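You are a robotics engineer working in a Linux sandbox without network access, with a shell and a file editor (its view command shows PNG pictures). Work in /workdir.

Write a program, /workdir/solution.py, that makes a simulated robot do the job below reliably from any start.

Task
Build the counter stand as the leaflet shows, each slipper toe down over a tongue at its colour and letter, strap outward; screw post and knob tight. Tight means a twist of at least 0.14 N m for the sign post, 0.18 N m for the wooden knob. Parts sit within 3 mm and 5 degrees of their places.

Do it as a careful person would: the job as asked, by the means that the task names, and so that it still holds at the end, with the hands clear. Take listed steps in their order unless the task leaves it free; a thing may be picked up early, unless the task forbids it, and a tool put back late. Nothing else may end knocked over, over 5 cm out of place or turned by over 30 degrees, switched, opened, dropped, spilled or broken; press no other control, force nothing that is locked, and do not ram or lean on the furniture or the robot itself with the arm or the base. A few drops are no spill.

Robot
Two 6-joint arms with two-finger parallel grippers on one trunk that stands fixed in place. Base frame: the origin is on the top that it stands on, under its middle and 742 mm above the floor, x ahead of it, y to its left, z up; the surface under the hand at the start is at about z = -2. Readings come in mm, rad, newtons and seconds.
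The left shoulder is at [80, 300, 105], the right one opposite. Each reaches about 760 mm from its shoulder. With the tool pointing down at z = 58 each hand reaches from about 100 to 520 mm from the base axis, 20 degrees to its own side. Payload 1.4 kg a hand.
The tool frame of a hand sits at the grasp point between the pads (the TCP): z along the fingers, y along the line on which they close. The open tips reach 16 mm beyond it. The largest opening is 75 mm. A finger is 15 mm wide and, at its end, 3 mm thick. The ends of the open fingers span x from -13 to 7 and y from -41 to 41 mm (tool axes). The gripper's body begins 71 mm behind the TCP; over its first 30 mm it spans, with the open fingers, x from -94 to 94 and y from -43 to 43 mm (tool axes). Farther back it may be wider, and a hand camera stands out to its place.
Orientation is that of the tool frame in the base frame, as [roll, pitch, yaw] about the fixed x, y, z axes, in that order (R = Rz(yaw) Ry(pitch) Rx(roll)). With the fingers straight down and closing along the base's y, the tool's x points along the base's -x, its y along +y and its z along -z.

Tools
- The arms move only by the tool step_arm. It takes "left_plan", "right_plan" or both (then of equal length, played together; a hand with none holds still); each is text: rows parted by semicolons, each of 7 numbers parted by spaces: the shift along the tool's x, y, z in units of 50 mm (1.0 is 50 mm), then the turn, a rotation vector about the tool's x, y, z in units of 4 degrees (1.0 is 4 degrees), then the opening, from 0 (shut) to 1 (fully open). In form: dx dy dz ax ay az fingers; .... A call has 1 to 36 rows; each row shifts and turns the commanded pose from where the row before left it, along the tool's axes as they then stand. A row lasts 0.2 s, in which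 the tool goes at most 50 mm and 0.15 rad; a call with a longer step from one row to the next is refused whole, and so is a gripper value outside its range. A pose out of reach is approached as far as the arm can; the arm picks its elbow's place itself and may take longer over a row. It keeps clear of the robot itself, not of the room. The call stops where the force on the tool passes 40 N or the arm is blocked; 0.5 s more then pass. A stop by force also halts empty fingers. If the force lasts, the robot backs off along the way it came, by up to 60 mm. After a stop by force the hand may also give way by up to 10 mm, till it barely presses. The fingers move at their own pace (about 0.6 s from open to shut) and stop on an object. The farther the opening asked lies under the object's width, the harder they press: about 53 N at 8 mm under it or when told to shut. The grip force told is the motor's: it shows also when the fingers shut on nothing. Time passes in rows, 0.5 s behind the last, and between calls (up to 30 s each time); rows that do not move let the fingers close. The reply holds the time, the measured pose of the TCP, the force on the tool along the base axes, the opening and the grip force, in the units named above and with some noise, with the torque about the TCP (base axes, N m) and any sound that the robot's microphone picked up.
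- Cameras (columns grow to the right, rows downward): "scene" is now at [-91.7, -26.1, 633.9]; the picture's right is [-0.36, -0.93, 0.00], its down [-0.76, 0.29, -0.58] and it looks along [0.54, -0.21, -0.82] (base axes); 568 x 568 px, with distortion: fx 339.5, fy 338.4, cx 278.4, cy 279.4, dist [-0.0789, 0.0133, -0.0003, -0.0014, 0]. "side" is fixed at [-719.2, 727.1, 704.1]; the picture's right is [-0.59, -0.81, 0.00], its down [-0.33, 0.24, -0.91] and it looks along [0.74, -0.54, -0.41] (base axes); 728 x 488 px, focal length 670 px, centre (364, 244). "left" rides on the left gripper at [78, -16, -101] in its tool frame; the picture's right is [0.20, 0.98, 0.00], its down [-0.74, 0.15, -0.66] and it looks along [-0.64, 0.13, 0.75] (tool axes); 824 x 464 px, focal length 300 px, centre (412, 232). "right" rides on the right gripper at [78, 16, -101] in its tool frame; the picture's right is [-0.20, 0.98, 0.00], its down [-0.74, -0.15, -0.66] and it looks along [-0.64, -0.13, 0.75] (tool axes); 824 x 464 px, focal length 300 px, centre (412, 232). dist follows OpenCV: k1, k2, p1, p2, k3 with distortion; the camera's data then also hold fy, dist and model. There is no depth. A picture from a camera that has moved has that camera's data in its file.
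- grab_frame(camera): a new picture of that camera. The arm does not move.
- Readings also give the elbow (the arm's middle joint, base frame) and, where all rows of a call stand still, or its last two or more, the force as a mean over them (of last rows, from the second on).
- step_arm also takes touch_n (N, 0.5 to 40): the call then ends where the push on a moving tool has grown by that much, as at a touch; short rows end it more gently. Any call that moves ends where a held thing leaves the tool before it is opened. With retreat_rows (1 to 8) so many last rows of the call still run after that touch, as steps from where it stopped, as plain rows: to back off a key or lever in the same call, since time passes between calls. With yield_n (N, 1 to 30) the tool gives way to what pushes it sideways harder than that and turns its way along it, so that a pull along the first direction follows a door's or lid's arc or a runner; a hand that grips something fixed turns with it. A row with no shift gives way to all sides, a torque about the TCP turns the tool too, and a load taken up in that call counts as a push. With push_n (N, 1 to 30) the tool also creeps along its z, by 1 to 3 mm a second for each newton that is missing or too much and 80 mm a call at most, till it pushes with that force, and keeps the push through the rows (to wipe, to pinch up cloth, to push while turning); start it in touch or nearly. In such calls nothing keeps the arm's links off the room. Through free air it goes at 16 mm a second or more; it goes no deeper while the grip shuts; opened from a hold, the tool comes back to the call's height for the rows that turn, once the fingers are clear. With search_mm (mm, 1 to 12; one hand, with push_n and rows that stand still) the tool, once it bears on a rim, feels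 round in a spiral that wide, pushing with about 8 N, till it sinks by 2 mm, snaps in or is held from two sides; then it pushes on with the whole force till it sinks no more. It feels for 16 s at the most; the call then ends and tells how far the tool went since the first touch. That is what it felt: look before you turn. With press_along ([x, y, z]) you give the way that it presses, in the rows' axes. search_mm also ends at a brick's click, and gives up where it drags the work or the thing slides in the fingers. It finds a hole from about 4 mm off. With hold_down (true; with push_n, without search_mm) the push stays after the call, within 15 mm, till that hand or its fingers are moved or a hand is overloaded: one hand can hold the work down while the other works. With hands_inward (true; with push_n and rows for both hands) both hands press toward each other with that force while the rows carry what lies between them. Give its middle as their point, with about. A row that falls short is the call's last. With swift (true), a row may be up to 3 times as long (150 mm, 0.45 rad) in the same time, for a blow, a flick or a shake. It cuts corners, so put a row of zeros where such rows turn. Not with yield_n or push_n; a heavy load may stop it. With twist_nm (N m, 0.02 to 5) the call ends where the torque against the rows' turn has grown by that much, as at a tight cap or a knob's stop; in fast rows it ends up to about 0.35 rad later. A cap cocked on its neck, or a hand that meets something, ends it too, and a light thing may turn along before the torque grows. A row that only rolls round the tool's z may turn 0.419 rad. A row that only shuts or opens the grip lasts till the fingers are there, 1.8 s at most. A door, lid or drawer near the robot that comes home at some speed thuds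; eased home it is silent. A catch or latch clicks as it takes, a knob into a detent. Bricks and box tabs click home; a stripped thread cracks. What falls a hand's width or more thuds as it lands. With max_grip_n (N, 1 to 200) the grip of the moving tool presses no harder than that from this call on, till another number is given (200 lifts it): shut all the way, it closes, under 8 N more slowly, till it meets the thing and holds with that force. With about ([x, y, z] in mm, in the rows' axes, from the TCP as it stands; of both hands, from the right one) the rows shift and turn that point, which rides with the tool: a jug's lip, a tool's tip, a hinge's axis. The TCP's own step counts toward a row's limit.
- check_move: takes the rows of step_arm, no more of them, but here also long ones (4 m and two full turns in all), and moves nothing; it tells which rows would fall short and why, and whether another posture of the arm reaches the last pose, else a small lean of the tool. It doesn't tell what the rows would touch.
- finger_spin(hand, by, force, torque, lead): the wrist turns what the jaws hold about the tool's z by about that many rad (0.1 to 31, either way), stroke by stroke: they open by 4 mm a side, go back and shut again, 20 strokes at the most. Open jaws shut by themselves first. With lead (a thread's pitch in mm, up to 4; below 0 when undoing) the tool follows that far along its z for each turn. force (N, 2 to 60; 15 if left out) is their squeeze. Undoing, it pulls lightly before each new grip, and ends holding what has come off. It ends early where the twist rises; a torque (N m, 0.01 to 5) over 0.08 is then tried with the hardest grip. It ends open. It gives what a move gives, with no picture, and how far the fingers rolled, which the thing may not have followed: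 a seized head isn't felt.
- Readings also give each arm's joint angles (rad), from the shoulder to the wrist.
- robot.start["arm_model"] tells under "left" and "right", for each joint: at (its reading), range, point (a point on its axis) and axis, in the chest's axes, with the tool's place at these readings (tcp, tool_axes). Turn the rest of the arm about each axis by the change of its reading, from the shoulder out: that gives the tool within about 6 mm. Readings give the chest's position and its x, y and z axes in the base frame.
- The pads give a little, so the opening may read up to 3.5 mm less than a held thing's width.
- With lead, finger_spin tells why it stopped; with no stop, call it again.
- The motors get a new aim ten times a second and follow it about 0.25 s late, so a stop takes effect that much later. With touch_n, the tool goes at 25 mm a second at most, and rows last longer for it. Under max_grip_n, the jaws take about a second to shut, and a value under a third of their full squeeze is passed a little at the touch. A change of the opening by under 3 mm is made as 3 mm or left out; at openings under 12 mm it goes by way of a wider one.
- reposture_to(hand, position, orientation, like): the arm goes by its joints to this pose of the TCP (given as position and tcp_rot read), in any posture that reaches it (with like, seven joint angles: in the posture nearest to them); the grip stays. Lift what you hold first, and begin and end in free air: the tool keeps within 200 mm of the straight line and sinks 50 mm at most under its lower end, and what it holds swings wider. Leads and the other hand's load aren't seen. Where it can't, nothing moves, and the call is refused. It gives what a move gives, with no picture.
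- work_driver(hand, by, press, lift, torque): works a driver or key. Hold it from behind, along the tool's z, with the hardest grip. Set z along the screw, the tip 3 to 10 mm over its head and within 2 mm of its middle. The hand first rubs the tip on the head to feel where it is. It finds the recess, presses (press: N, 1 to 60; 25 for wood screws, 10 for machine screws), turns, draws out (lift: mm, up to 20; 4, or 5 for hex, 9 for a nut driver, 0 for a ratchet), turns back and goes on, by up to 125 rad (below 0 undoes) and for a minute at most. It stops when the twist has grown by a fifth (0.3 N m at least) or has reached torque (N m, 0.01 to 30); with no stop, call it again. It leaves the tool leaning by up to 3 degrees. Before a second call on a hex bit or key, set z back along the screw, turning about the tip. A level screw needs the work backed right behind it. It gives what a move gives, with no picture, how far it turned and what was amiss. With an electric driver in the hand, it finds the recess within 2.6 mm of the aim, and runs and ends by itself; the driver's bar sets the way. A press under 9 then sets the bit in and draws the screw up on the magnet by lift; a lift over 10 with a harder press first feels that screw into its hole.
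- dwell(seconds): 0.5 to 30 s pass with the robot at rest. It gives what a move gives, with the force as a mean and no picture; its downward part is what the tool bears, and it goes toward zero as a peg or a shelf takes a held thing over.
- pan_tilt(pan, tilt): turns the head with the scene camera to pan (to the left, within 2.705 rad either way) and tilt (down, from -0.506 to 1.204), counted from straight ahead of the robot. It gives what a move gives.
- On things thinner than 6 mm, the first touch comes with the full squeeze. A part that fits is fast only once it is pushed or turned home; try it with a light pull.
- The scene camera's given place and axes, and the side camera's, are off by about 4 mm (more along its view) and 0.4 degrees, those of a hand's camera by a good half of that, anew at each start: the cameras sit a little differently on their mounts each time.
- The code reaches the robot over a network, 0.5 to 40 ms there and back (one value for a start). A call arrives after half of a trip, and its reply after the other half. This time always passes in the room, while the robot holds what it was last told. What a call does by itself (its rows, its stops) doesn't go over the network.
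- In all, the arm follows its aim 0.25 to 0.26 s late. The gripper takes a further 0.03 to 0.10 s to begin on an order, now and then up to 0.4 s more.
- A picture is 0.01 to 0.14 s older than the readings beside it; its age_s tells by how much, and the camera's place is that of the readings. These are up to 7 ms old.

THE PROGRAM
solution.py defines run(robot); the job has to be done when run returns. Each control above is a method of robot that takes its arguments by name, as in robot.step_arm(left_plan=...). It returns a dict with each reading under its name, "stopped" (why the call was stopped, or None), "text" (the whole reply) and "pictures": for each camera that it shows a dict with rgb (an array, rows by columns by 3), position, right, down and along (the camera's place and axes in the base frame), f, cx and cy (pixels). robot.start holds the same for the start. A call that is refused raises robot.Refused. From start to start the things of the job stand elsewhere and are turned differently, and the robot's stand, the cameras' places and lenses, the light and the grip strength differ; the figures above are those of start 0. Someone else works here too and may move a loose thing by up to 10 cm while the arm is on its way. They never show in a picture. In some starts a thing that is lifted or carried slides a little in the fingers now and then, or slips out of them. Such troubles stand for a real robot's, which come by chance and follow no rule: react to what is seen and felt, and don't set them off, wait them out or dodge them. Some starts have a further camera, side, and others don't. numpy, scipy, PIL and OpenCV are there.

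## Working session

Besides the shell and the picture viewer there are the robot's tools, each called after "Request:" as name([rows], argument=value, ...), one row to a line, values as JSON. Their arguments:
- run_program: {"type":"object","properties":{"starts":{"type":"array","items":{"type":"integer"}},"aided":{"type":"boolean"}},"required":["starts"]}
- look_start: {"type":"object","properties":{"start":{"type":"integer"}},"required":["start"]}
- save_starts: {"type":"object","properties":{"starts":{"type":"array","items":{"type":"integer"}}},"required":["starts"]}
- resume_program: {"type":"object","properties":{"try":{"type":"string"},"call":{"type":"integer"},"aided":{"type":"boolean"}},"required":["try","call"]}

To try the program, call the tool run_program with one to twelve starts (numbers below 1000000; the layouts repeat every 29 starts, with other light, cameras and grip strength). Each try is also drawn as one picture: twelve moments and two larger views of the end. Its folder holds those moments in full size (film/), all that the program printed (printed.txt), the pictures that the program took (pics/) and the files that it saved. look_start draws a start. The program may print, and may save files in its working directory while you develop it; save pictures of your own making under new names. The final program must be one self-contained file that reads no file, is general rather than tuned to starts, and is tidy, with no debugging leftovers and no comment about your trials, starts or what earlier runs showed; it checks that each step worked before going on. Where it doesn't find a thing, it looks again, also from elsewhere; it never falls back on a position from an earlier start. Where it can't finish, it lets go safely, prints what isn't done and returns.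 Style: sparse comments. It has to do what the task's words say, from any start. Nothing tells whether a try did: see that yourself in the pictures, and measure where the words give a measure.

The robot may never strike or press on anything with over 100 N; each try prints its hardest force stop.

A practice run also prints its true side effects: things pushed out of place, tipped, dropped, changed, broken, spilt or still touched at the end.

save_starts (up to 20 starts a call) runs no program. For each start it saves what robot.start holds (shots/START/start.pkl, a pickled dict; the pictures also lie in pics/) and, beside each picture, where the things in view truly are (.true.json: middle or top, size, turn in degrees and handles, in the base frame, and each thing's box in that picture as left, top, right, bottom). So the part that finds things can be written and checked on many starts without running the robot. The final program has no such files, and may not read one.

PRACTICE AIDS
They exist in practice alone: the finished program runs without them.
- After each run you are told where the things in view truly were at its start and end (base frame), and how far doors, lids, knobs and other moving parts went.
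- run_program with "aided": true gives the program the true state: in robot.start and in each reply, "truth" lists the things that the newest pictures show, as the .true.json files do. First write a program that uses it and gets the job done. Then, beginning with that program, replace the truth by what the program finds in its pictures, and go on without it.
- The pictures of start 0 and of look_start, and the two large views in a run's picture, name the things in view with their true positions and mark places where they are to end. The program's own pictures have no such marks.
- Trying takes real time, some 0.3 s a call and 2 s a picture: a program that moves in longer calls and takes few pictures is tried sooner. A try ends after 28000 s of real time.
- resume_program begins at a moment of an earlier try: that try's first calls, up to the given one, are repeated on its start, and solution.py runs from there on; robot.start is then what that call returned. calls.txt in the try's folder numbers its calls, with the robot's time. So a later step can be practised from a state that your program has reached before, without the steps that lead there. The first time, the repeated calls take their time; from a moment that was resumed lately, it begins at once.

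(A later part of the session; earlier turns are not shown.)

View /workdir/v/a.jpg

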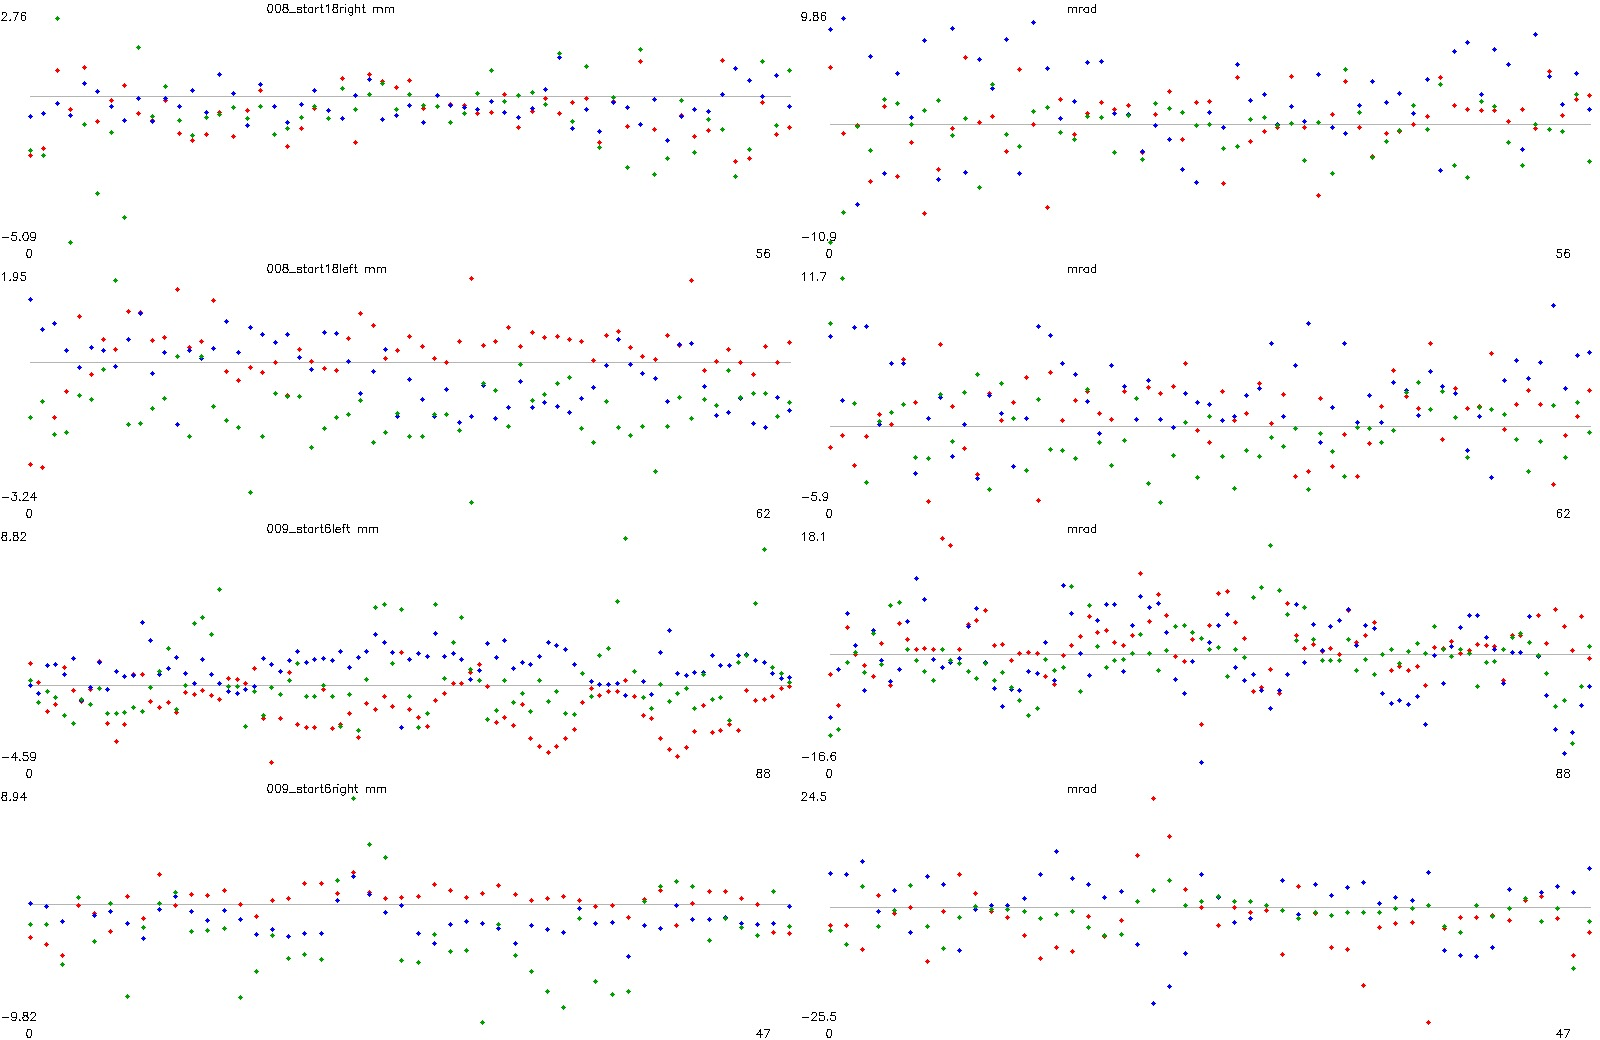

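```bash
cd /workdir && ls -la . dev && wc -l dev/*.py && cat dev/build.sh
```

```text
.:
total 112
drwxr-xr-x  9 agent agent  4096 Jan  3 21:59 .
drwxr-xr-x 22 root  root   4096 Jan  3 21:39 ..
drwxr-xr-x  2 agent agent  4096 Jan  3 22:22 __pycache__
drwxr-xr-x  3 agent agent  4096 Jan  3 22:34 dev
drwxr-xr-x  2 agent agent  4096 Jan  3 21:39 pics
drwxr-xr-x 13 agent agent  4096 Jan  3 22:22 runs
drwxr-xr-x 31 agent agent  4096 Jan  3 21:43 shots
-rw-r--r--  1 agent agent 72489 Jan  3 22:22 solution.py
drwxr-xr-x  3 agent agent  4096 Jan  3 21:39 start0
drwxr-xr-x  2 agent agent  4096 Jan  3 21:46 v

dev:
total 176
drwxr-xr-x 3 agent agent  4096 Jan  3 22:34 .
drwxr-xr-x 9 agent agent  4096 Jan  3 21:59 ..
-rw-r--r-- 1 agent agent 19836 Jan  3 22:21 arm.py
-rw-r--r-- 1 agent agent   264 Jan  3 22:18 build.sh
-rw-r--r-- 1 agent agent 11708 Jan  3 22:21 carry.py
-rw-r--r-- 1 agent agent  2652 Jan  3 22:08 devtools.py
-rw-r--r-- 1 agent agent  2730 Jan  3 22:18 f1.py
-rw-r--r-- 1 agent agent  1900 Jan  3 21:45 geo.py
-rw-r--r-- 1 agent agent  2808 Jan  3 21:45 kin.py
-rw-r--r-- 1 agent agent   934 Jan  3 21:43 lay.py
-rw-r--r-- 1 agent agent  2895 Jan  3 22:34 lib.py
-rw-r--r-- 1 agent agent  5292 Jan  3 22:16 models.py
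-rw-r--r-- 1 agent agent   653 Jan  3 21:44 mont.py
drwxr-xr-x 2 agent agent  4096 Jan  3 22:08 old
-rw-r--r-- 1 agent agent  7343 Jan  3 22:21 parts.py
-rw-r--r-- 1 agent agent  6852 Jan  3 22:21 plan.py
-rw-r--r-- 1 agent agent   734 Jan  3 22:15 s1.py
-rw-r--r-- 1 agent agent   506 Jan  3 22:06 s2.py
-rw-r--r-- 1 agent agent   652 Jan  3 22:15 s3.py
-rw-r--r-- 1 agent agent  1232 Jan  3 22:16 s4.py
-rw-r--r-- 1 agent agent  2719 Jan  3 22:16 s5.py
-rw-r--r-- 1 agent agent  1178 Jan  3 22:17 s6.py
-rw-r--r-- 1 agent agent  2098 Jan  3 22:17 s7.py
-rw-r--r-- 1 agent agent  1092 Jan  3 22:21 s8.py
-rw-r--r-- 1 agent agent   769 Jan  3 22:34 s9.py
-rw-r--r-- 1 agent agent  1493 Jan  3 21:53 see.py
-rw-r--r-- 1 agent agent  1448 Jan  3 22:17 slip.npy
-rw-r--r-- 1 agent agent  4982 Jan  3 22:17 slipT.pkl
-rw-r--r-- 1 agent agent  2034 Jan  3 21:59 t4.py
-rw-r--r-- 1 agent agent  1466 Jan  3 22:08 t5.py
-rw-r--r-- 1 agent agent  2488 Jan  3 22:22 t6.py
-rw-r--r-- 1 agent agent  2750 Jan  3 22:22 tboot.py
-rw-r--r-- 1 agent agent  7333 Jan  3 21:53 vis.py
  425 dev/arm.py
  223 dev/carry.py
   49 dev/devtools.py
   47 dev/f1.py
   92 dev/geo.py
   68 dev/kin.py
   13 dev/lay.py
   52 dev/lib.py
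  121 dev/models.py
   15 dev/mont.py
  138 dev/parts.py
  152 dev/plan.py
   16 dev/s1.py
   10 dev/s2.py
   14 dev/s3.py
   18 dev/s4.py
   37 dev/s5.py
   21 dev/s6.py
   30 dev/s7.py
   21 dev/s8.py
   14 dev/s9.py
   32 dev/see.py
   29 dev/t4.py
   23 dev/t5.py
   40 dev/t6.py
   43 dev/tboot.py
  168 dev/vis.py
 1911 total
cd /workdir/dev; for f in geo kin plan vis models parts see arm carry job; do [ -f $f.py ] && { cat $f.py; echo; echo; }; done > ../solution.py; cat devtools.py "$@" >> ../solution.py; echo "run = safe(run)" >> ../solution.py; python3 -m py_compile ../solution.py
```

```bash
cd /workdir/dev && cat geo.py kin.py plan.py
```

```text
import cv2
import numpy as np
from scipy import ndimage, optimize
from scipy.spatial.transform import Rotation as Rot

UP = np.array([0.0, 0.0, 1.0])
DEG = np.pi / 180


def unit(v):
    v = np.asarray(v, float)
    return v / np.linalg.norm(v)


def cross(a, b):
    return np.array([a[1] * b[2] - a[2] * b[1], a[2] * b[0] - a[0] * b[2], a[0] * b[1] - a[1] * b[0]])


def rot(v):
    if a < 1e-12:
        return np.eye(3)
    x, y, z = np.asarray(v) / a
    K = np.array([[0, -z, y], [z, 0, -x], [-y, x, 0]])
    return np.eye(3) + np.sin(a) * K + (1 - np.cos(a)) * K @ K


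def rotvec(R):
    v = 0.5 * np.array([R[2, 1] - R[1, 2], R[0, 2] - R[2, 0], R[1, 0] - R[0, 1]])
    s, c = np.linalg.norm(v), 0.5 * (np.trace(R) - 1)
    if s < 1e-6:
        return v if c > 0 else Rot.from_matrix(R).as_rotvec()
    return v * (np.arctan2(s, c) / s)


def rz(a):
    return rot([0, 0, a])


def pose(R=None, p=None):
    T = np.eye(4)
    if R is not None:
        T[:3, :3] = R
    if p is not None:
        T[:3, 3] = p
    return T


def inv(T):
    return pose(T[:3, :3].T, -T[:3, :3].T @ T[:3, 3])


def at(T, p):
    return np.asarray(p, float) @ T[:3, :3].T + T[:3, 3]


def axes(z, y):
    z = unit(z)
    y = unit(y - np.dot(y, z) * z)
    return np.column_stack([cross(y, z), y, z])


def wrap(a):
    return (a + np.pi) % (2 * np.pi) - np.pi


def rx(a):
    return rot([a, 0, 0])


def ry(a):
    return rot([0, a, 0])


def shifted(T, d):
    return pose(T[:3, :3], T[:3, 3] + d)


def heading(v):
    return float(np.arctan2(v[1], v[0]))


def polar(a):
    return np.array([np.cos(a), np.sin(a), 0.0])


def blend(A, B, t):
    return pose(rot(rotvec(B[:3, :3] @ A[:3, :3].T) * t) @ A[:3, :3], A[:3, 3] * (1 - t) + B[:3, 3] * t)


def apart(A, B):
    return float(np.linalg.norm(A[:3, 3] - B[:3, 3])), float(np.linalg.norm(rotvec(A[:3, :3] @ B[:3, :3].T)))
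# Kinematics. Joints are counted alike for both arms: yaw, shoulder, elbow, wrist pitch, wrist yaw, roll.

TOOL0 = np.array([[0, 0, 1], [0, 1, 0], [-1, 0, 0.0]])
LINKS = np.array([[20, 0, 105], [0, 0, 264], [245, 0, 60], [74, 0, 0], [0, 0, 0], [166.3, 0, -44]], float)
AXIS = (2, 1, 1, 1, 2, 0)
ZERO = np.array([0, 0, np.pi / 2, 0, 0, 0])


def spin(k, a):
    R = np.zeros(a.shape + (3, 3))
    i, j = (k + 1) % 3, (k + 2) % 3
    R[..., k, k] = 1
    R[..., i, i] = R[..., j, j] = np.cos(a)
    R[..., j, i] = np.sin(a)
    R[..., i, j] = -R[..., j, i]
    return R


class Chain:
    def __init__(self, name):
        self.side = 1 if name == "right" else -1
        self.foot = np.array([60.0, -300.0 * self.side, 0.0])
        self.lo = np.array([-2.58, -1.535, 0.3, -1.535, -1.535, -2.059])
        self.hi = np.array([2.58, 2.059, 3.0, 1.535, 1.535, 2.059])

    def frames(self, q):
        """Axes of each link and place of its far end; q may be a stack of postures."""
        q = np.asarray(q, float) - ZERO
        R, p, Rs, ps = np.eye(3), self.foot, [], []
        for j in range(6):
            R = R @ spin(AXIS[j], q[..., j])
            p = p + R @ LINKS[j]
            Rs.append(R)
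            ps.append(p)
        return Rs, ps

    def fk(self, q):
        Rs, ps = self.frames(q)
        T = np.zeros(ps[5].shape[:-1] + (4, 4))
        T[..., :3, :3], T[..., :3, 3], T[..., 3, 3] = Rs[5] @ TOOL0, ps[5], 1
        return T

    def jac(self, q):
        Rs, ps = self.frames(q)
        roots = [self.foot] + ps[:5]
        return np.array([np.r_[cross(Rs[j][:, AXIS[j]], ps[5] - roots[j]), Rs[j][:, AXIS[j]]] for j in range(6)]).T

    def ik(self, T):
        """Joint angles, and the room left to the nearest joint limit (below 0: out of reach)."""
        R = T[..., :3, :3] @ TOOL0.T
        w = T[..., :3, 3] - R @ LINKS[5] - self.foot
        yaw, r = np.arctan2(w[..., 1], w[..., 0]), np.hypot(w[..., 0], w[..., 1])
        R = spin(2, -yaw) @ R
        swing = np.arcsin(np.clip(R[..., 1, 0], -1, 1))
        pitch = np.arctan2(-R[..., 2, 0], R[..., 0, 0])
        roll = np.arctan2(-R[..., 1, 2], R[..., 1, 1])
        x, z = r - 20 - 74 * np.cos(pitch), w[..., 2] - 105 + 74 * np.sin(pitch)
        d, a, b = np.hypot(x, z), 264.0, np.hypot(245, 60)
        c = (d * d - a * a - b * b) / (2 * a * b)
        bend = np.arccos(np.clip(c, -1, 1))
        q2 = np.arctan2(x, z) - np.arctan2(b * np.sin(bend), a + b * np.cos(bend))
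        q3 = bend + np.arctan2(60, 245)
        q = np.stack([yaw, q2, q3, wrap(pitch + np.pi / 2 - q2 - q3), swing, roll], -1)
        room = np.minimum(self.room(q), (r - 60) / 200)
        return q, np.where(np.abs(c) > 1, np.minimum(room, 1 - np.abs(c)), room)

    def room(self, q):
        return np.minimum(q - self.lo, self.hi - q).min(-1)
# Collision model and path search. The arm is a set of balls; things are boxes and upright drums.

def balls(a, b, r, n, r2=None):
    return np.column_stack([np.linspace(a, b, n), np.linspace(r, r if r2 is None else r2, n)])


def box(T, half):
    return T, np.array(half, float), False


def drum(T, radius, z0, z1):
    return T @ pose(p=[0, 0, (z0 + z1) / 2]), np.array([radius, radius, (z1 - z0) / 2]), True


def solid_distance(solid, P):
    T, half, round_ = solid
    d = np.abs((P - T[:3, 3]) @ T[:3, :3])
    if round_:
        d = np.stack([np.hypot(d[..., 0], d[..., 1]) - half[0], d[..., 2] - half[2]], -1)
    else:
        d = d - half
    out = np.maximum(d, 0)
    return np.sqrt((out * out).sum(-1)) + np.minimum(d.max(-1), 0)


def ball_gaps(P, r, Q, s):
    return np.sqrt(np.maximum((P * P).sum(-1)[..., None] - 2 * P @ Q.T + (Q * Q).sum(-1), 0)) - r[:, None] - s


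def ray_entry(solid, eye, D, grow):
    """Share of each ray eye + t D at which it enters the solid, or infinity."""
    T, half, round_ = solid
    o, d, half = (eye - T[:3, 3]) @ T[:3, :3], D @ T[:3, :3] + 1e-9, half + grow
    ends = np.sort([(-half - o) / d, (half - o) / d], 0)
    first, last = ends[0].max(1), ends[1].min(1)
    if round_:
        a, b = (d[:, :2] ** 2).sum(1), d[:, :2] @ o[:2]
        root = np.sqrt(np.maximum(b * b - a * (o[:2] @ o[:2] - half[0] ** 2), 0))
        first, last = np.maximum(first, (-b - root) / a), np.minimum(last, (root - b) / a)
    return np.where((first < last) & (last > 0), first, np.inf)


ARM_BALLS = {
    1: balls([0, 0, -220], [0, 0, 0], 45, 6, 55),
    2: np.vstack([balls([-200, 0, 0], [-170, 0, 0], 50, 2), balls([-130, 0, 0], [0, 0, 0], 38, 5, 42)]),
    3: np.array([[-35, 0, 35, 34], [0, 0, 65, 42], [0, 0, 0, 38]], float),
}


PALM_BALLS = np.vstack([balls([-44, 0, -140], [-44, 0, -108], 36, 2), balls([-24, -30, -84], [-24, 30, -84], 20, 3),
                        balls([-64, -30, -84], [-64, 30, -84], 20, 3), balls([0, 0, -112], [55, 0, -104], 12, 4, 20),
                        [[82, -12, -105, 24], [82, 12, -105, 24]]])
FINGER_BALLS = np.vstack([balls([4, 1.5, 12], [2, 3, -10], 4.5, 4, 6), balls([-7, 1.5, 10], [-21, 3, -11], 4.5, 4, 6),
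                          balls([-1, 5, -22], [-5, 10, -58], 9, 3, 15), balls([-25, 5, -22], [-58, 10, -66], 9, 4, 17),
                          [[-25, 10, -52, 14]]])


def hand_balls(gap, trim=0.0):
    finger = FINGER_BALLS + [0, gap / 2, 0, -trim]
    return np.vstack([PALM_BALLS, finger, finger * [1, -1, 1, 1]])


def arm_balls(chain, q, hand):
    Rs, ps = chain.frames(q)
    parts = [(Rs[j], ps[j], b) for j, b in ARM_BALLS.items()] + [(Rs[5] @ TOOL0, ps[5], hand)]
    P = np.concatenate([b[:, :3] @ np.swapaxes(R, -1, -2) + p[..., None, :] for R, p, b in parts], -2)
    return P, np.concatenate([b[:, 3] for _, _, b in parts])


class Space:
    """What one arm, with what it holds, has to keep clear of."""

    def __init__(self, chain, hand, solids, other, floor):
        self.chain, self.hand, self.solids, self.other, self.floor = chain, hand, solids, other, floor
        self.column = drum(pose(p=chain.foot), 70, -20, 150)
        self.middles = np.array([s[0][:3, 3] for s in solids])
        self.sizes = np.array([[np.linalg.norm(s[1])] for s in solids])

    def gaps(self, q, cap=60.0):
        """For each posture, each ball's distance to the nearest thing, followed by its height over the table."""
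        P, r = arm_balls(self.chain, np.atleast_2d(q), self.hand)
        d = np.full(P.shape[:2], float(cap))
        flat, radii, best = P.reshape(-1, 3), np.tile(r, len(P)), d.reshape(-1)
        lo, hi = (flat - radii[:, None]).min(0) - cap, (flat + radii[:, None]).max(0) + cap
        for k in np.flatnonzero(((self.middles + self.sizes > lo) & (self.middles - self.sizes < hi)).all(1)):
            off = flat - self.middles[k]
            near = np.flatnonzero(np.einsum("ij,ij->i", off, off) < (self.sizes[k] + radii + cap) ** 2)
            if len(near):
                best[near] = np.minimum(best[near], solid_distance(self.solids[k], flat[near]) - radii[near])
        n = len(self.hand)
        own = (np.linalg.norm(P[:, -n:, None] - P[:, None, :5], axis=-1) - r[:5]).min(2)
        d[:, -n:] = np.minimum(d[:, -n:], np.minimum(own, solid_distance(self.column, P[:, -n:])) - r[-n:])
        if self.other is not None:
            d = np.minimum(d, ball_gaps(P, r, *self.other).min(2) - 6)
        return np.hstack([d, P[..., 2] - self.floor - r])

    def clearance(self, q, cap=60.0):
        return self.gaps(q, cap).min(1)

    def free(self, a, b, margin, ends):
        q = np.linspace(a, b, int(travel(a, b) / 9) + 2)
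        need = np.repeat([margin, 2.5 * margin], len(ends[0][1]) // 2)
        for end, has in ends:
            need = np.minimum(need, has - 1 + 0.12 * travel(q, end)[:, None])
        return all((self.gaps(q[k::4], margin + 1) >= need[k::4]).all() for k in range(min(4, len(q))))

    def path(self, a, b, margin, rounds=500):
        ends = [(q, self.gaps(q)[0]) for q in (a, b)]
        if self.free(a, b, margin, ends):
            return [a, b]
        rng = np.random.default_rng(0)
        trees = [([a], [-1]), ([b], [-1])]
        lo = np.maximum(np.minimum(a, b) - [0.7, 0.9, 0.9, 1.0, 0.7, 0.7], self.chain.lo + 0.03)
        hi = np.minimum(np.maximum(a, b) + [0.7, 0.3, 0.7, 0.7, 0.7, 0.7], self.chain.hi - 0.03)

        def grow(tree, goal, steps):
            nodes, parents = tree
            k = int(np.argmin(travel(np.array(nodes), goal)))
            for _ in range(steps):
                far = travel(nodes[k], goal)
                q = nodes[k] + (goal - nodes[k]) * min(1, 90 / max(far, 1e-6))
                if self.chain.ik(self.chain.fk(q))[1] < 0 or not self.free(nodes[k], q, margin, ends):
                    break
                nodes.append(q)
                parents.append(k)
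                k = len(nodes) - 1
                if far <= 90:
                    return k, True
            return k, False

        def branch(tree, k):
            return [] if k < 0 else branch(tree, tree[1][k]) + [tree[0][k]]

        for i in range(rounds):
            one, two = trees[i % 2], trees[1 - i % 2]
            k, _ = grow(one, rng.uniform(lo, hi), 3)
            m, met = grow(two, one[0][k], 40)
            if met:
                way = branch(one, k) + branch(two, m)[::-1]
                return self.shorten(way[::-1] if i % 2 else way, margin, ends)
        return None

    def shorten(self, way, margin, ends):
        out, i = [way[0]], 0
        while i < len(way) - 1:
            i = next((j for j in range(len(way) - 1, i + 1, -1) if self.free(way[i], way[j], margin, ends)), i + 1)
            out.append(way[i])
        return out


def travel(a, b):
    return np.linalg.norm((a - b) * [480, 450, 380, 240, 180, 110], axis=-1)
```

```bash
cd /workdir/dev && cat vis.py models.py see.py
```

```text
# Pictures and model fitting.

HUES = {"orange": (26, 12, 0.42), "purple": (263, 28, 0.15), "teal": (176, 22, 0.24), "pink": (349, 18, 0.22),
        "wood": (32, 13, 0.25)}


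def ramp(x, a, b):
    return np.clip((x - a) / (b - a), 0, 1)


def sample(img, uv):
    uv = np.clip(uv, -9, 9000).astype(np.float32)
    return cv2.remap(img, uv[..., 0], uv[..., 1], cv2.INTER_LINEAR, borderMode=cv2.BORDER_REPLICATE)


def colour_cast(rgb):
    x = rgb[::4, ::4].reshape(-1, 3)
    x = np.log(x[(x.max(1) < 245) & (x.min(1) > 35)].astype(float))
    c, m = x - x.mean(1, keepdims=True), np.zeros(3)
    for r in (0.3, 0.15, 0.08, 0.08):
        near = np.linalg.norm(c - m, axis=1) < r
        if near.sum() > 50:
            m = np.median(c[near], 0)
    return m


class View:
    def __init__(self, pic, cast=None):
        rgb = np.asarray(pic["rgb"])
        self.rgb = rgb * np.exp(-(colour_cast(rgb) if cast is None else cast)).astype(np.float32)
        self.h, self.w = rgb.shape[:2]
        self.f = np.array([pic["f"], pic.get("fy", pic["f"])], float)
        self.c = np.array([pic["cx"], pic["cy"]], float) - 0.5
        self.dist = np.array(pic.get("dist", np.zeros(5)), float)
        self.told = self.T = pose(axes(pic["along"], np.array(pic["down"], float)), pic["position"])
        self.hidden = np.zeros((self.h, self.w), bool)
        self.soft = cv2.GaussianBlur(self.rgb, (0, 0), 0.7)
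        self.hsv = cv2.cvtColor(cv2.GaussianBlur(self.rgb, (0, 0), 0.9), cv2.COLOR_RGB2HSV)
        self.maps = {}

    def map(self, name):
        """How much each pixel looks like the named colour."""
        if name not in self.maps:
            h, s, v = np.moveaxis(self.hsv, -1, 0)
            if name in ("dark", "light"):
                m = np.log(self.soft.mean(2) + 8) * (1.5 if name == "light" else -1.5)
            else:
                hue, width, sat = HUES[name]
                m = ramp(np.abs((h - hue + 180) % 360 - 180), width * 1.3, width * 0.7)
                m = m * ramp(s, sat * 0.7, sat * 1.3) * ramp(v, 10, 24)
            self.maps[name] = m.astype(np.float32)
        return self.maps[name]

    def pixels(self, P):
        z = np.maximum(P[..., 2], 5.0)
        x, y = P[..., 0] / z, P[..., 1] / z
        if self.dist.any():
            k1, k2, p1, p2, k3 = self.dist
            r = np.minimum(x * x + y * y, 3.0)
            x, y = x * k + 2 * p1 * x * y + p2 * (r + 2 * x * x), y * k + 2 * p2 * x * y + p1 * (r + 2 * y * y)
        return np.stack([x, y], -1) * self.f + self.c

    def project(self, P):
        return self.pixels(at(inv(self.T), P))

    def rays(self, uv):
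        xy = (np.asarray(uv, float).reshape(-1, 2) - self.c) / self.f
        if self.dist.any():
            xy = cv2.undistortPoints(xy[:, None], np.eye(3), self.dist)[:, 0]
        return np.column_stack([xy, np.ones(len(xy))]) @ self.T[:3, :3].T

    def on_level(self, uv, z):
        d = self.rays(uv)
        return self.T[:3, 3] + d * ((z - self.T[2, 3]) / np.minimum(d[:, 2:], -1e-3))

    def shows(self, uv, edge=2):
        u, v = uv[..., 0], uv[..., 1]
        ok = (u >= edge) & (u < self.w - 1 - edge) & (v >= edge) & (v < self.h - 1 - edge)
        return ok & ~self.hidden[np.where(ok, v + 0.5, 0).astype(int), np.where(ok, u + 0.5, 0).astype(int)]

    def hide(self, P, grow=3):
        """Leave out what lies behind the convex hull of these points (camera frame)."""
        if (P[:, 2] > 20).any():
            mask = self.hidden.view(np.uint8)
            hull = cv2.convexHull(np.clip(self.pixels(P), -4000, 4000).round().astype(np.int32))
            cv2.fillConvexPoly(mask, hull, 1)
            cv2.polylines(mask, [hull], True, 1, 2 * grow)


def match_edges(view, M, outline, reach):
    """Seek the picture's edge across each outline point. M places the model in the camera frame."""
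    found, shown = [], 0
    steps = np.arange(-np.ceil(reach) - 3, np.ceil(reach) + 3.1, 0.5)
    for colour, P, along, out in outline(inv(M)[:3, 3]):
        C = at(M, P)
        uv = view.pixels(C)
        t = view.pixels(C + 0.2 * along @ M[:3, :3].T) - uv
        t /= np.linalg.norm(t, axis=1, keepdims=True) + 1e-9
        n = t[:, ::-1] * [1, -1]
        n *= np.where(((view.pixels(C + 0.2 * out @ M[:3, :3].T) - uv) * n).sum(1) < 0, -1, 1)[:, None]
        keep = view.shows(uv) & (C[:, 2] > 20)
        if not keep.any():
            continue
        P, uv, t, n = P[keep], uv[keep], t[keep], n[keep]
        shown += len(P)
        line = uv[:, None] + steps[:, None] * n[:, None]
        rgb = sum(sample(view.soft, line + k * t[:, None]) for k in (-1, 0, 1)) / 3
        like = sample(view.map(colour), line)
        slope = np.linalg.norm(rgb[:, 6:-4] - rgb[:, 4:-6], axis=2)
        drop = np.clip(like[:, 1:-9] - like[:, 9:-1], 0, 1)[:, 1:-1]
        a, b, c = slope[:, :-2], slope[:, 1:-1], slope[:, 2:]
        s = steps[6:-6]
        score = np.sqrt(b) * drop * (drop > 0.15) * (b >= a) * (b > c) * np.exp(-0.7 * (s / reach) ** 2)
        k, i = score.argmax(1), np.arange(len(P))
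        a, b, c = a[i, k], b[i, k], c[i, k]
        hit = uv + n * (s[k] + 0.25 * (a - c) / np.minimum(a - 2 * b + c, -1e-6))[:, None]
        ok = (score[i, k] > 0.3) & view.shows(hit)
        found.append((P[ok], hit[ok], n[ok]))
    if not found:
        return np.zeros((0, 3)), np.zeros((0, 2)), np.zeros((0, 2)), 0
    return (*map(np.vstack, zip(*found)), shown)


def twist(x):
    return pose(rot(x[3:]), x[:3])


def untwist(T):
    return np.r_[T[:3, 3], rotvec(T[:3, :3])]


class Fit:
    """Pose of a model whose outline best meets the edges in the pictures.

    looks: (view, camera pose) pairs; spread: expected error of the first guess in mm and degrees, along the axes
    of the model or of the frame pivot within it."""

    def __init__(self, outline, looks, guess, spread, reaches=(8, 5, 3, 2), pivot=None):
        A = np.eye(4) if pivot is None else pivot
        stiff = np.diag(1 / (np.maximum(spread, 1e-3) * np.array([1, 1, 1, DEG, DEG, DEG])) ** 2)
        nudge = np.array([1e-2] * 3 + [1e-4] * 3)
        x, H = np.zeros(6), stiff

        def place(x):
            return guess @ A @ twist(x) @ inv(A)

        def misses(x):
            T = place(x)
            return np.concatenate([((v.pixels(at(inv(C) @ T, P)) - hit) * n).sum(1)
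                                   for (v, C), (P, hit, n, _) in zip(looks, pairs)])

        for reach in reaches:
            pairs = [match_edges(v, inv(C) @ place(x), outline, reach) for v, C in looks]
            for scale in (0.8, 0.4, 0.3):
                r = misses(x)
                J = np.array([(misses(x + d) - r) / e for d, e in zip(np.diag(nudge), nudge)]).T
                c = max(scale * reach, 0.6)
                w = 1 / (1 + (r / c) ** 2) ** 2 / max(1.0, 0.6 * reach) ** 2
                H = J.T @ (J * w[:, None]) + stiff
                x = x - np.linalg.solve(H, J.T @ (w * r) + stiff @ x)
        r = misses(x)
        self.x, self.T, self.pairs, self.info = x, place(x), pairs, H - stiff
        self.doubt = np.sqrt(np.diag(np.linalg.inv(H))) / [1, 1, 1, DEG, DEG, DEG]
        self.shown = sum(p[3] for p in pairs)
        self.met = float(np.exp(-0.5 * (r / 1.2) ** 2).sum())
        self.share = self.met / max(self.shown, 1)
        self.misses = r
# Shapes of the parts (mm). An outline function takes the eye's place in the part's frame and gives groups of
# (colour, points, direction along the edge, direction out of the colour).

def polygon_edges(loop, step, trim=0.0):
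    loop = np.array(loop, float)
    rows = []
    for a, b in zip(loop, np.roll(loop, -1, 0)):
        length, t = np.linalg.norm(b - a), unit(b - a)
        out = (a + b) / 2 - loop.mean(0)
        n = max(int((length - 2 * trim) / step), 1)
        for s in trim + (np.arange(n) + 0.5) / n * (length - 2 * trim):
            rows.append([a + s * t, t, unit(out - out.dot(t) * t)])
    return tuple(np.moveaxis(np.array(rows), 1, 0))


def corners(lo, hi):
    return np.array([[x, y, z] for x in (lo[0], hi[0]) for y in (lo[1], hi[1]) for z in (lo[2], hi[2])], float)


def ring(radius, z, n):
    a = np.arange(n) * 2 * np.pi / n
    out = np.column_stack([np.cos(a), np.sin(a), 0 * a])
    return out * radius + [0, 0, z], np.cross(UP, out), out


# The stand's frame lies in the middle of the base's top, x toward the first place.
PLACES = [("purple", "R"), ("purple", "L"), ("teal", "R"), ("teal", "L"), ("orange", "R"), ("orange", "L")]
BASE_R, BASE_H, SLOT_R = 125.0, 28.0, 82.0


def patch(k, r0, r1, half, step, z=0.0):
    return polygon_edges(at(pose(rz(k * 60 * DEG)), [[r0, -half, z], [r1, -half, z], [r1, half, z], [r0, half, z]]),
                         step, 2)


LABEL_EDGES = [(c, *map(np.vstack, zip(*[patch(k, 94, 118, 24, 5, 0.3) for k in range(6) if PLACES[k][0] == c])))
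               for c in ("purple", "teal", "orange")]
SLOT_EDGES = [patch(k, SLOT_R - 2.4, SLOT_R + 2.4, 18.4, 4) for k in range(6)]


def base_outline(slots=range(6)):
    def outline(eye):
        P, t, out = ring(BASE_R - 0.15, 0, 120)
        far = ((eye - P) * out).sum(1) < 0
        groups = LABEL_EDGES + [("light", P[far], t[far], out[far])]
        if len(slots):
            groups.append(("dark", *map(np.vstack, zip(*[SLOT_EDGES[k] for k in slots]))))
        return groups
    return outline


# Finger edges of the right hand, y from the pad outward; the left hand is its mirror image.
FINGER_EDGES = {
    1: [([-13.9, -0.2, 8.9], [-42.1, 1.0, -31.0], -1), ([7.7, 1.9, 12.3], [7.7, 5.7, -8.7], 1),
        ([8.1, 7.1, -15.6], [8.1, 19.2, -44.5], 1)],
    -1: [([-13.6, 0.8, 8.7], [-42.5, 1.0, -30.6], -1), ([8.1, 1.45, 12.3], [8.1, 5.25, -8.7], 1),
         ([8.4, 6.6, -15.8], [8.4, 18.7, -44.7], 1), ([-0.1, 0.2, 15.4], [-7.8, 0.2, 12.1], -1)]}


def finger_outline(side, gap):
    rows = []
    for s, edges in FINGER_EDGES.items():
        flip = np.array([1, s * side, 1])
        for a, b, out in edges:
            a, b = (np.array([a, b]) + [0, gap / 2, 0]) * flip
            if out > 0 or gap > 40:
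                rows += [[p, unit(b - a), flip * [0, out, 0]] for p in np.linspace(a, b, int(np.linalg.norm(b - a) / 1.5))]
    return lambda eye: [("dark", *np.moveaxis(np.array(rows), 1, 0))]


def hand_hulls(side, gap):
    tip = [[8, 0, 16], [8, 2, 16], [-10, 0, 14], [-10, 2, 14], [8, 0, -12], [8, 6, -12], [-29, 0, -12], [-29, 6, -12]]
    hulls = [corners([-75, -46, -130], [-14, 46, -71])]
    for s, z in ((1, -62), (-1, -71)):
        root = tip[4:] + [[8, 21, -49], [9, 21, z], [10, 0, z], [-71, 0, -71], [-71, 21, -71]]
        plate = corners([-75, 0, -82], [-25, 21, -64]) if s > 0 else corners([-30, -31, -72], [8, 21, -63])
        hulls += [(np.array(h) + [0, gap / 2, 0]) * [1, s * side, 1] for h in (tip, root, plate)]
    return hulls


def silhouette(pieces, step=2.5):
    """Outline function of a union of convex pieces, each a colour and its corner points."""
    def outline(eye):
        rims = []
        for colour, P in pieces:
            z = unit(P.mean(0) - eye)
            C = (P - eye) @ axes(z, np.roll(z, 1) * [1, -1, 0.5] + 0.01)
            flat = (C[:, :2] / np.maximum(C[:, 2:], 1)).astype(np.float32)
            loop = P[cv2.convexHull(flat, returnPoints=False)[:, 0]]
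            side = np.roll(loop, -1, 0) - loop
            out = np.cross(side, loop - eye)
            out /= np.linalg.norm(out, axis=1, keepdims=True) + 1e-12
            rims.append((colour, loop, side, out * -np.sign(out @ z)[:, None]))
        groups = []
        for k, (colour, loop, side, out) in enumerate(rims):
            length = np.linalg.norm(side, axis=1)
            ends = np.cumsum(length)
            s = np.arange(step / 2, ends[-1], step)
            i = np.searchsorted(ends, s)
            along = side[i] / length[i, None]
            P = loop[i] + side[i] - along * (ends[i] - s)[:, None]
            keep = np.ones(len(P), bool)
            for m, rim in enumerate(rims):
                keep &= (m == k) | (((P - eye) @ rim[3].T).max(1) > (0.02 if m < k else -0.02))
            if colour and keep.any():
                groups.append((colour, P[keep], along[keep], out[i][keep]))
        return groups
    return outline


def lathe(profile, n=32):
    return np.vstack([ring(r, z, n)[0] for r, z in profile])


def smooth(points, closed):
    P = np.array(points, float)
    for _ in range(2):
        Q = np.roll(P, -1, 0)
        cut = np.stack([0.75 * P + 0.25 * Q, 0.25 * P + 0.75 * Q], 1).reshape(-1, P.shape[1])
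        P = cut if closed else np.vstack([P[:1], cut[:-2], P[-1:]])
    return P
def top_view(view, name, T, half, cell):
    g = np.arange(-half, half + cell / 2, cell)
    X, Y = np.meshgrid(g, g)
    C = at(inv(view.T) @ T, np.stack([X, Y, 0 * X], -1))
    uv = view.pixels(C)
    return sample(view.map(name), uv), view.shows(uv) & (C[..., 2] > 30)


def label_stamp(colour, turn, cell):
    n = int(130 / cell)
    stamp = np.zeros((2 * n + 1, 2 * n + 1), np.float32)
    for pad, value in ((7, -0.7), (0, 1)):
        for k in range(6):
            if PLACES[k][0] == colour:
                P = [[94 - pad, -24 - pad, 0], [118 + pad, -24 - pad, 0], [118 + pad, 24 + pad, 0], [94 - pad, 24 + pad, 0]]
                P = at(pose(rz(turn + k * 60 * DEG)), P)[:, :2] / cell + n
                cv2.fillConvexPoly(stamp, (P * 16).round().astype(np.int32), value, shift=4)
    return stamp


def seek_base(view, T, half, turns, cell=3.0):
    """Best match of the six labels in the plane of T, within half of its origin."""
    tops = {c: np.multiply(*top_view(view, c, T, half + 130, cell)) for c in ("purple", "teal", "orange")}
    best = (-1, T)
    for turn in turns:
        score = sum(np.sqrt(np.maximum(cv2.matchTemplate(top, label_stamp(c, turn, cell), cv2.TM_CCORR), 0))
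                    for c, top in tops.items()) * cell / (3 * 48)
        _, peak, _, where = cv2.minMaxLoc(score)
        if peak > best[0]:
            x, y = (np.array(where) + int(130 / cell)) * cell - half - 130
            best = (peak, T @ pose(rz(turn), [x, y, 0]))
    return best
```

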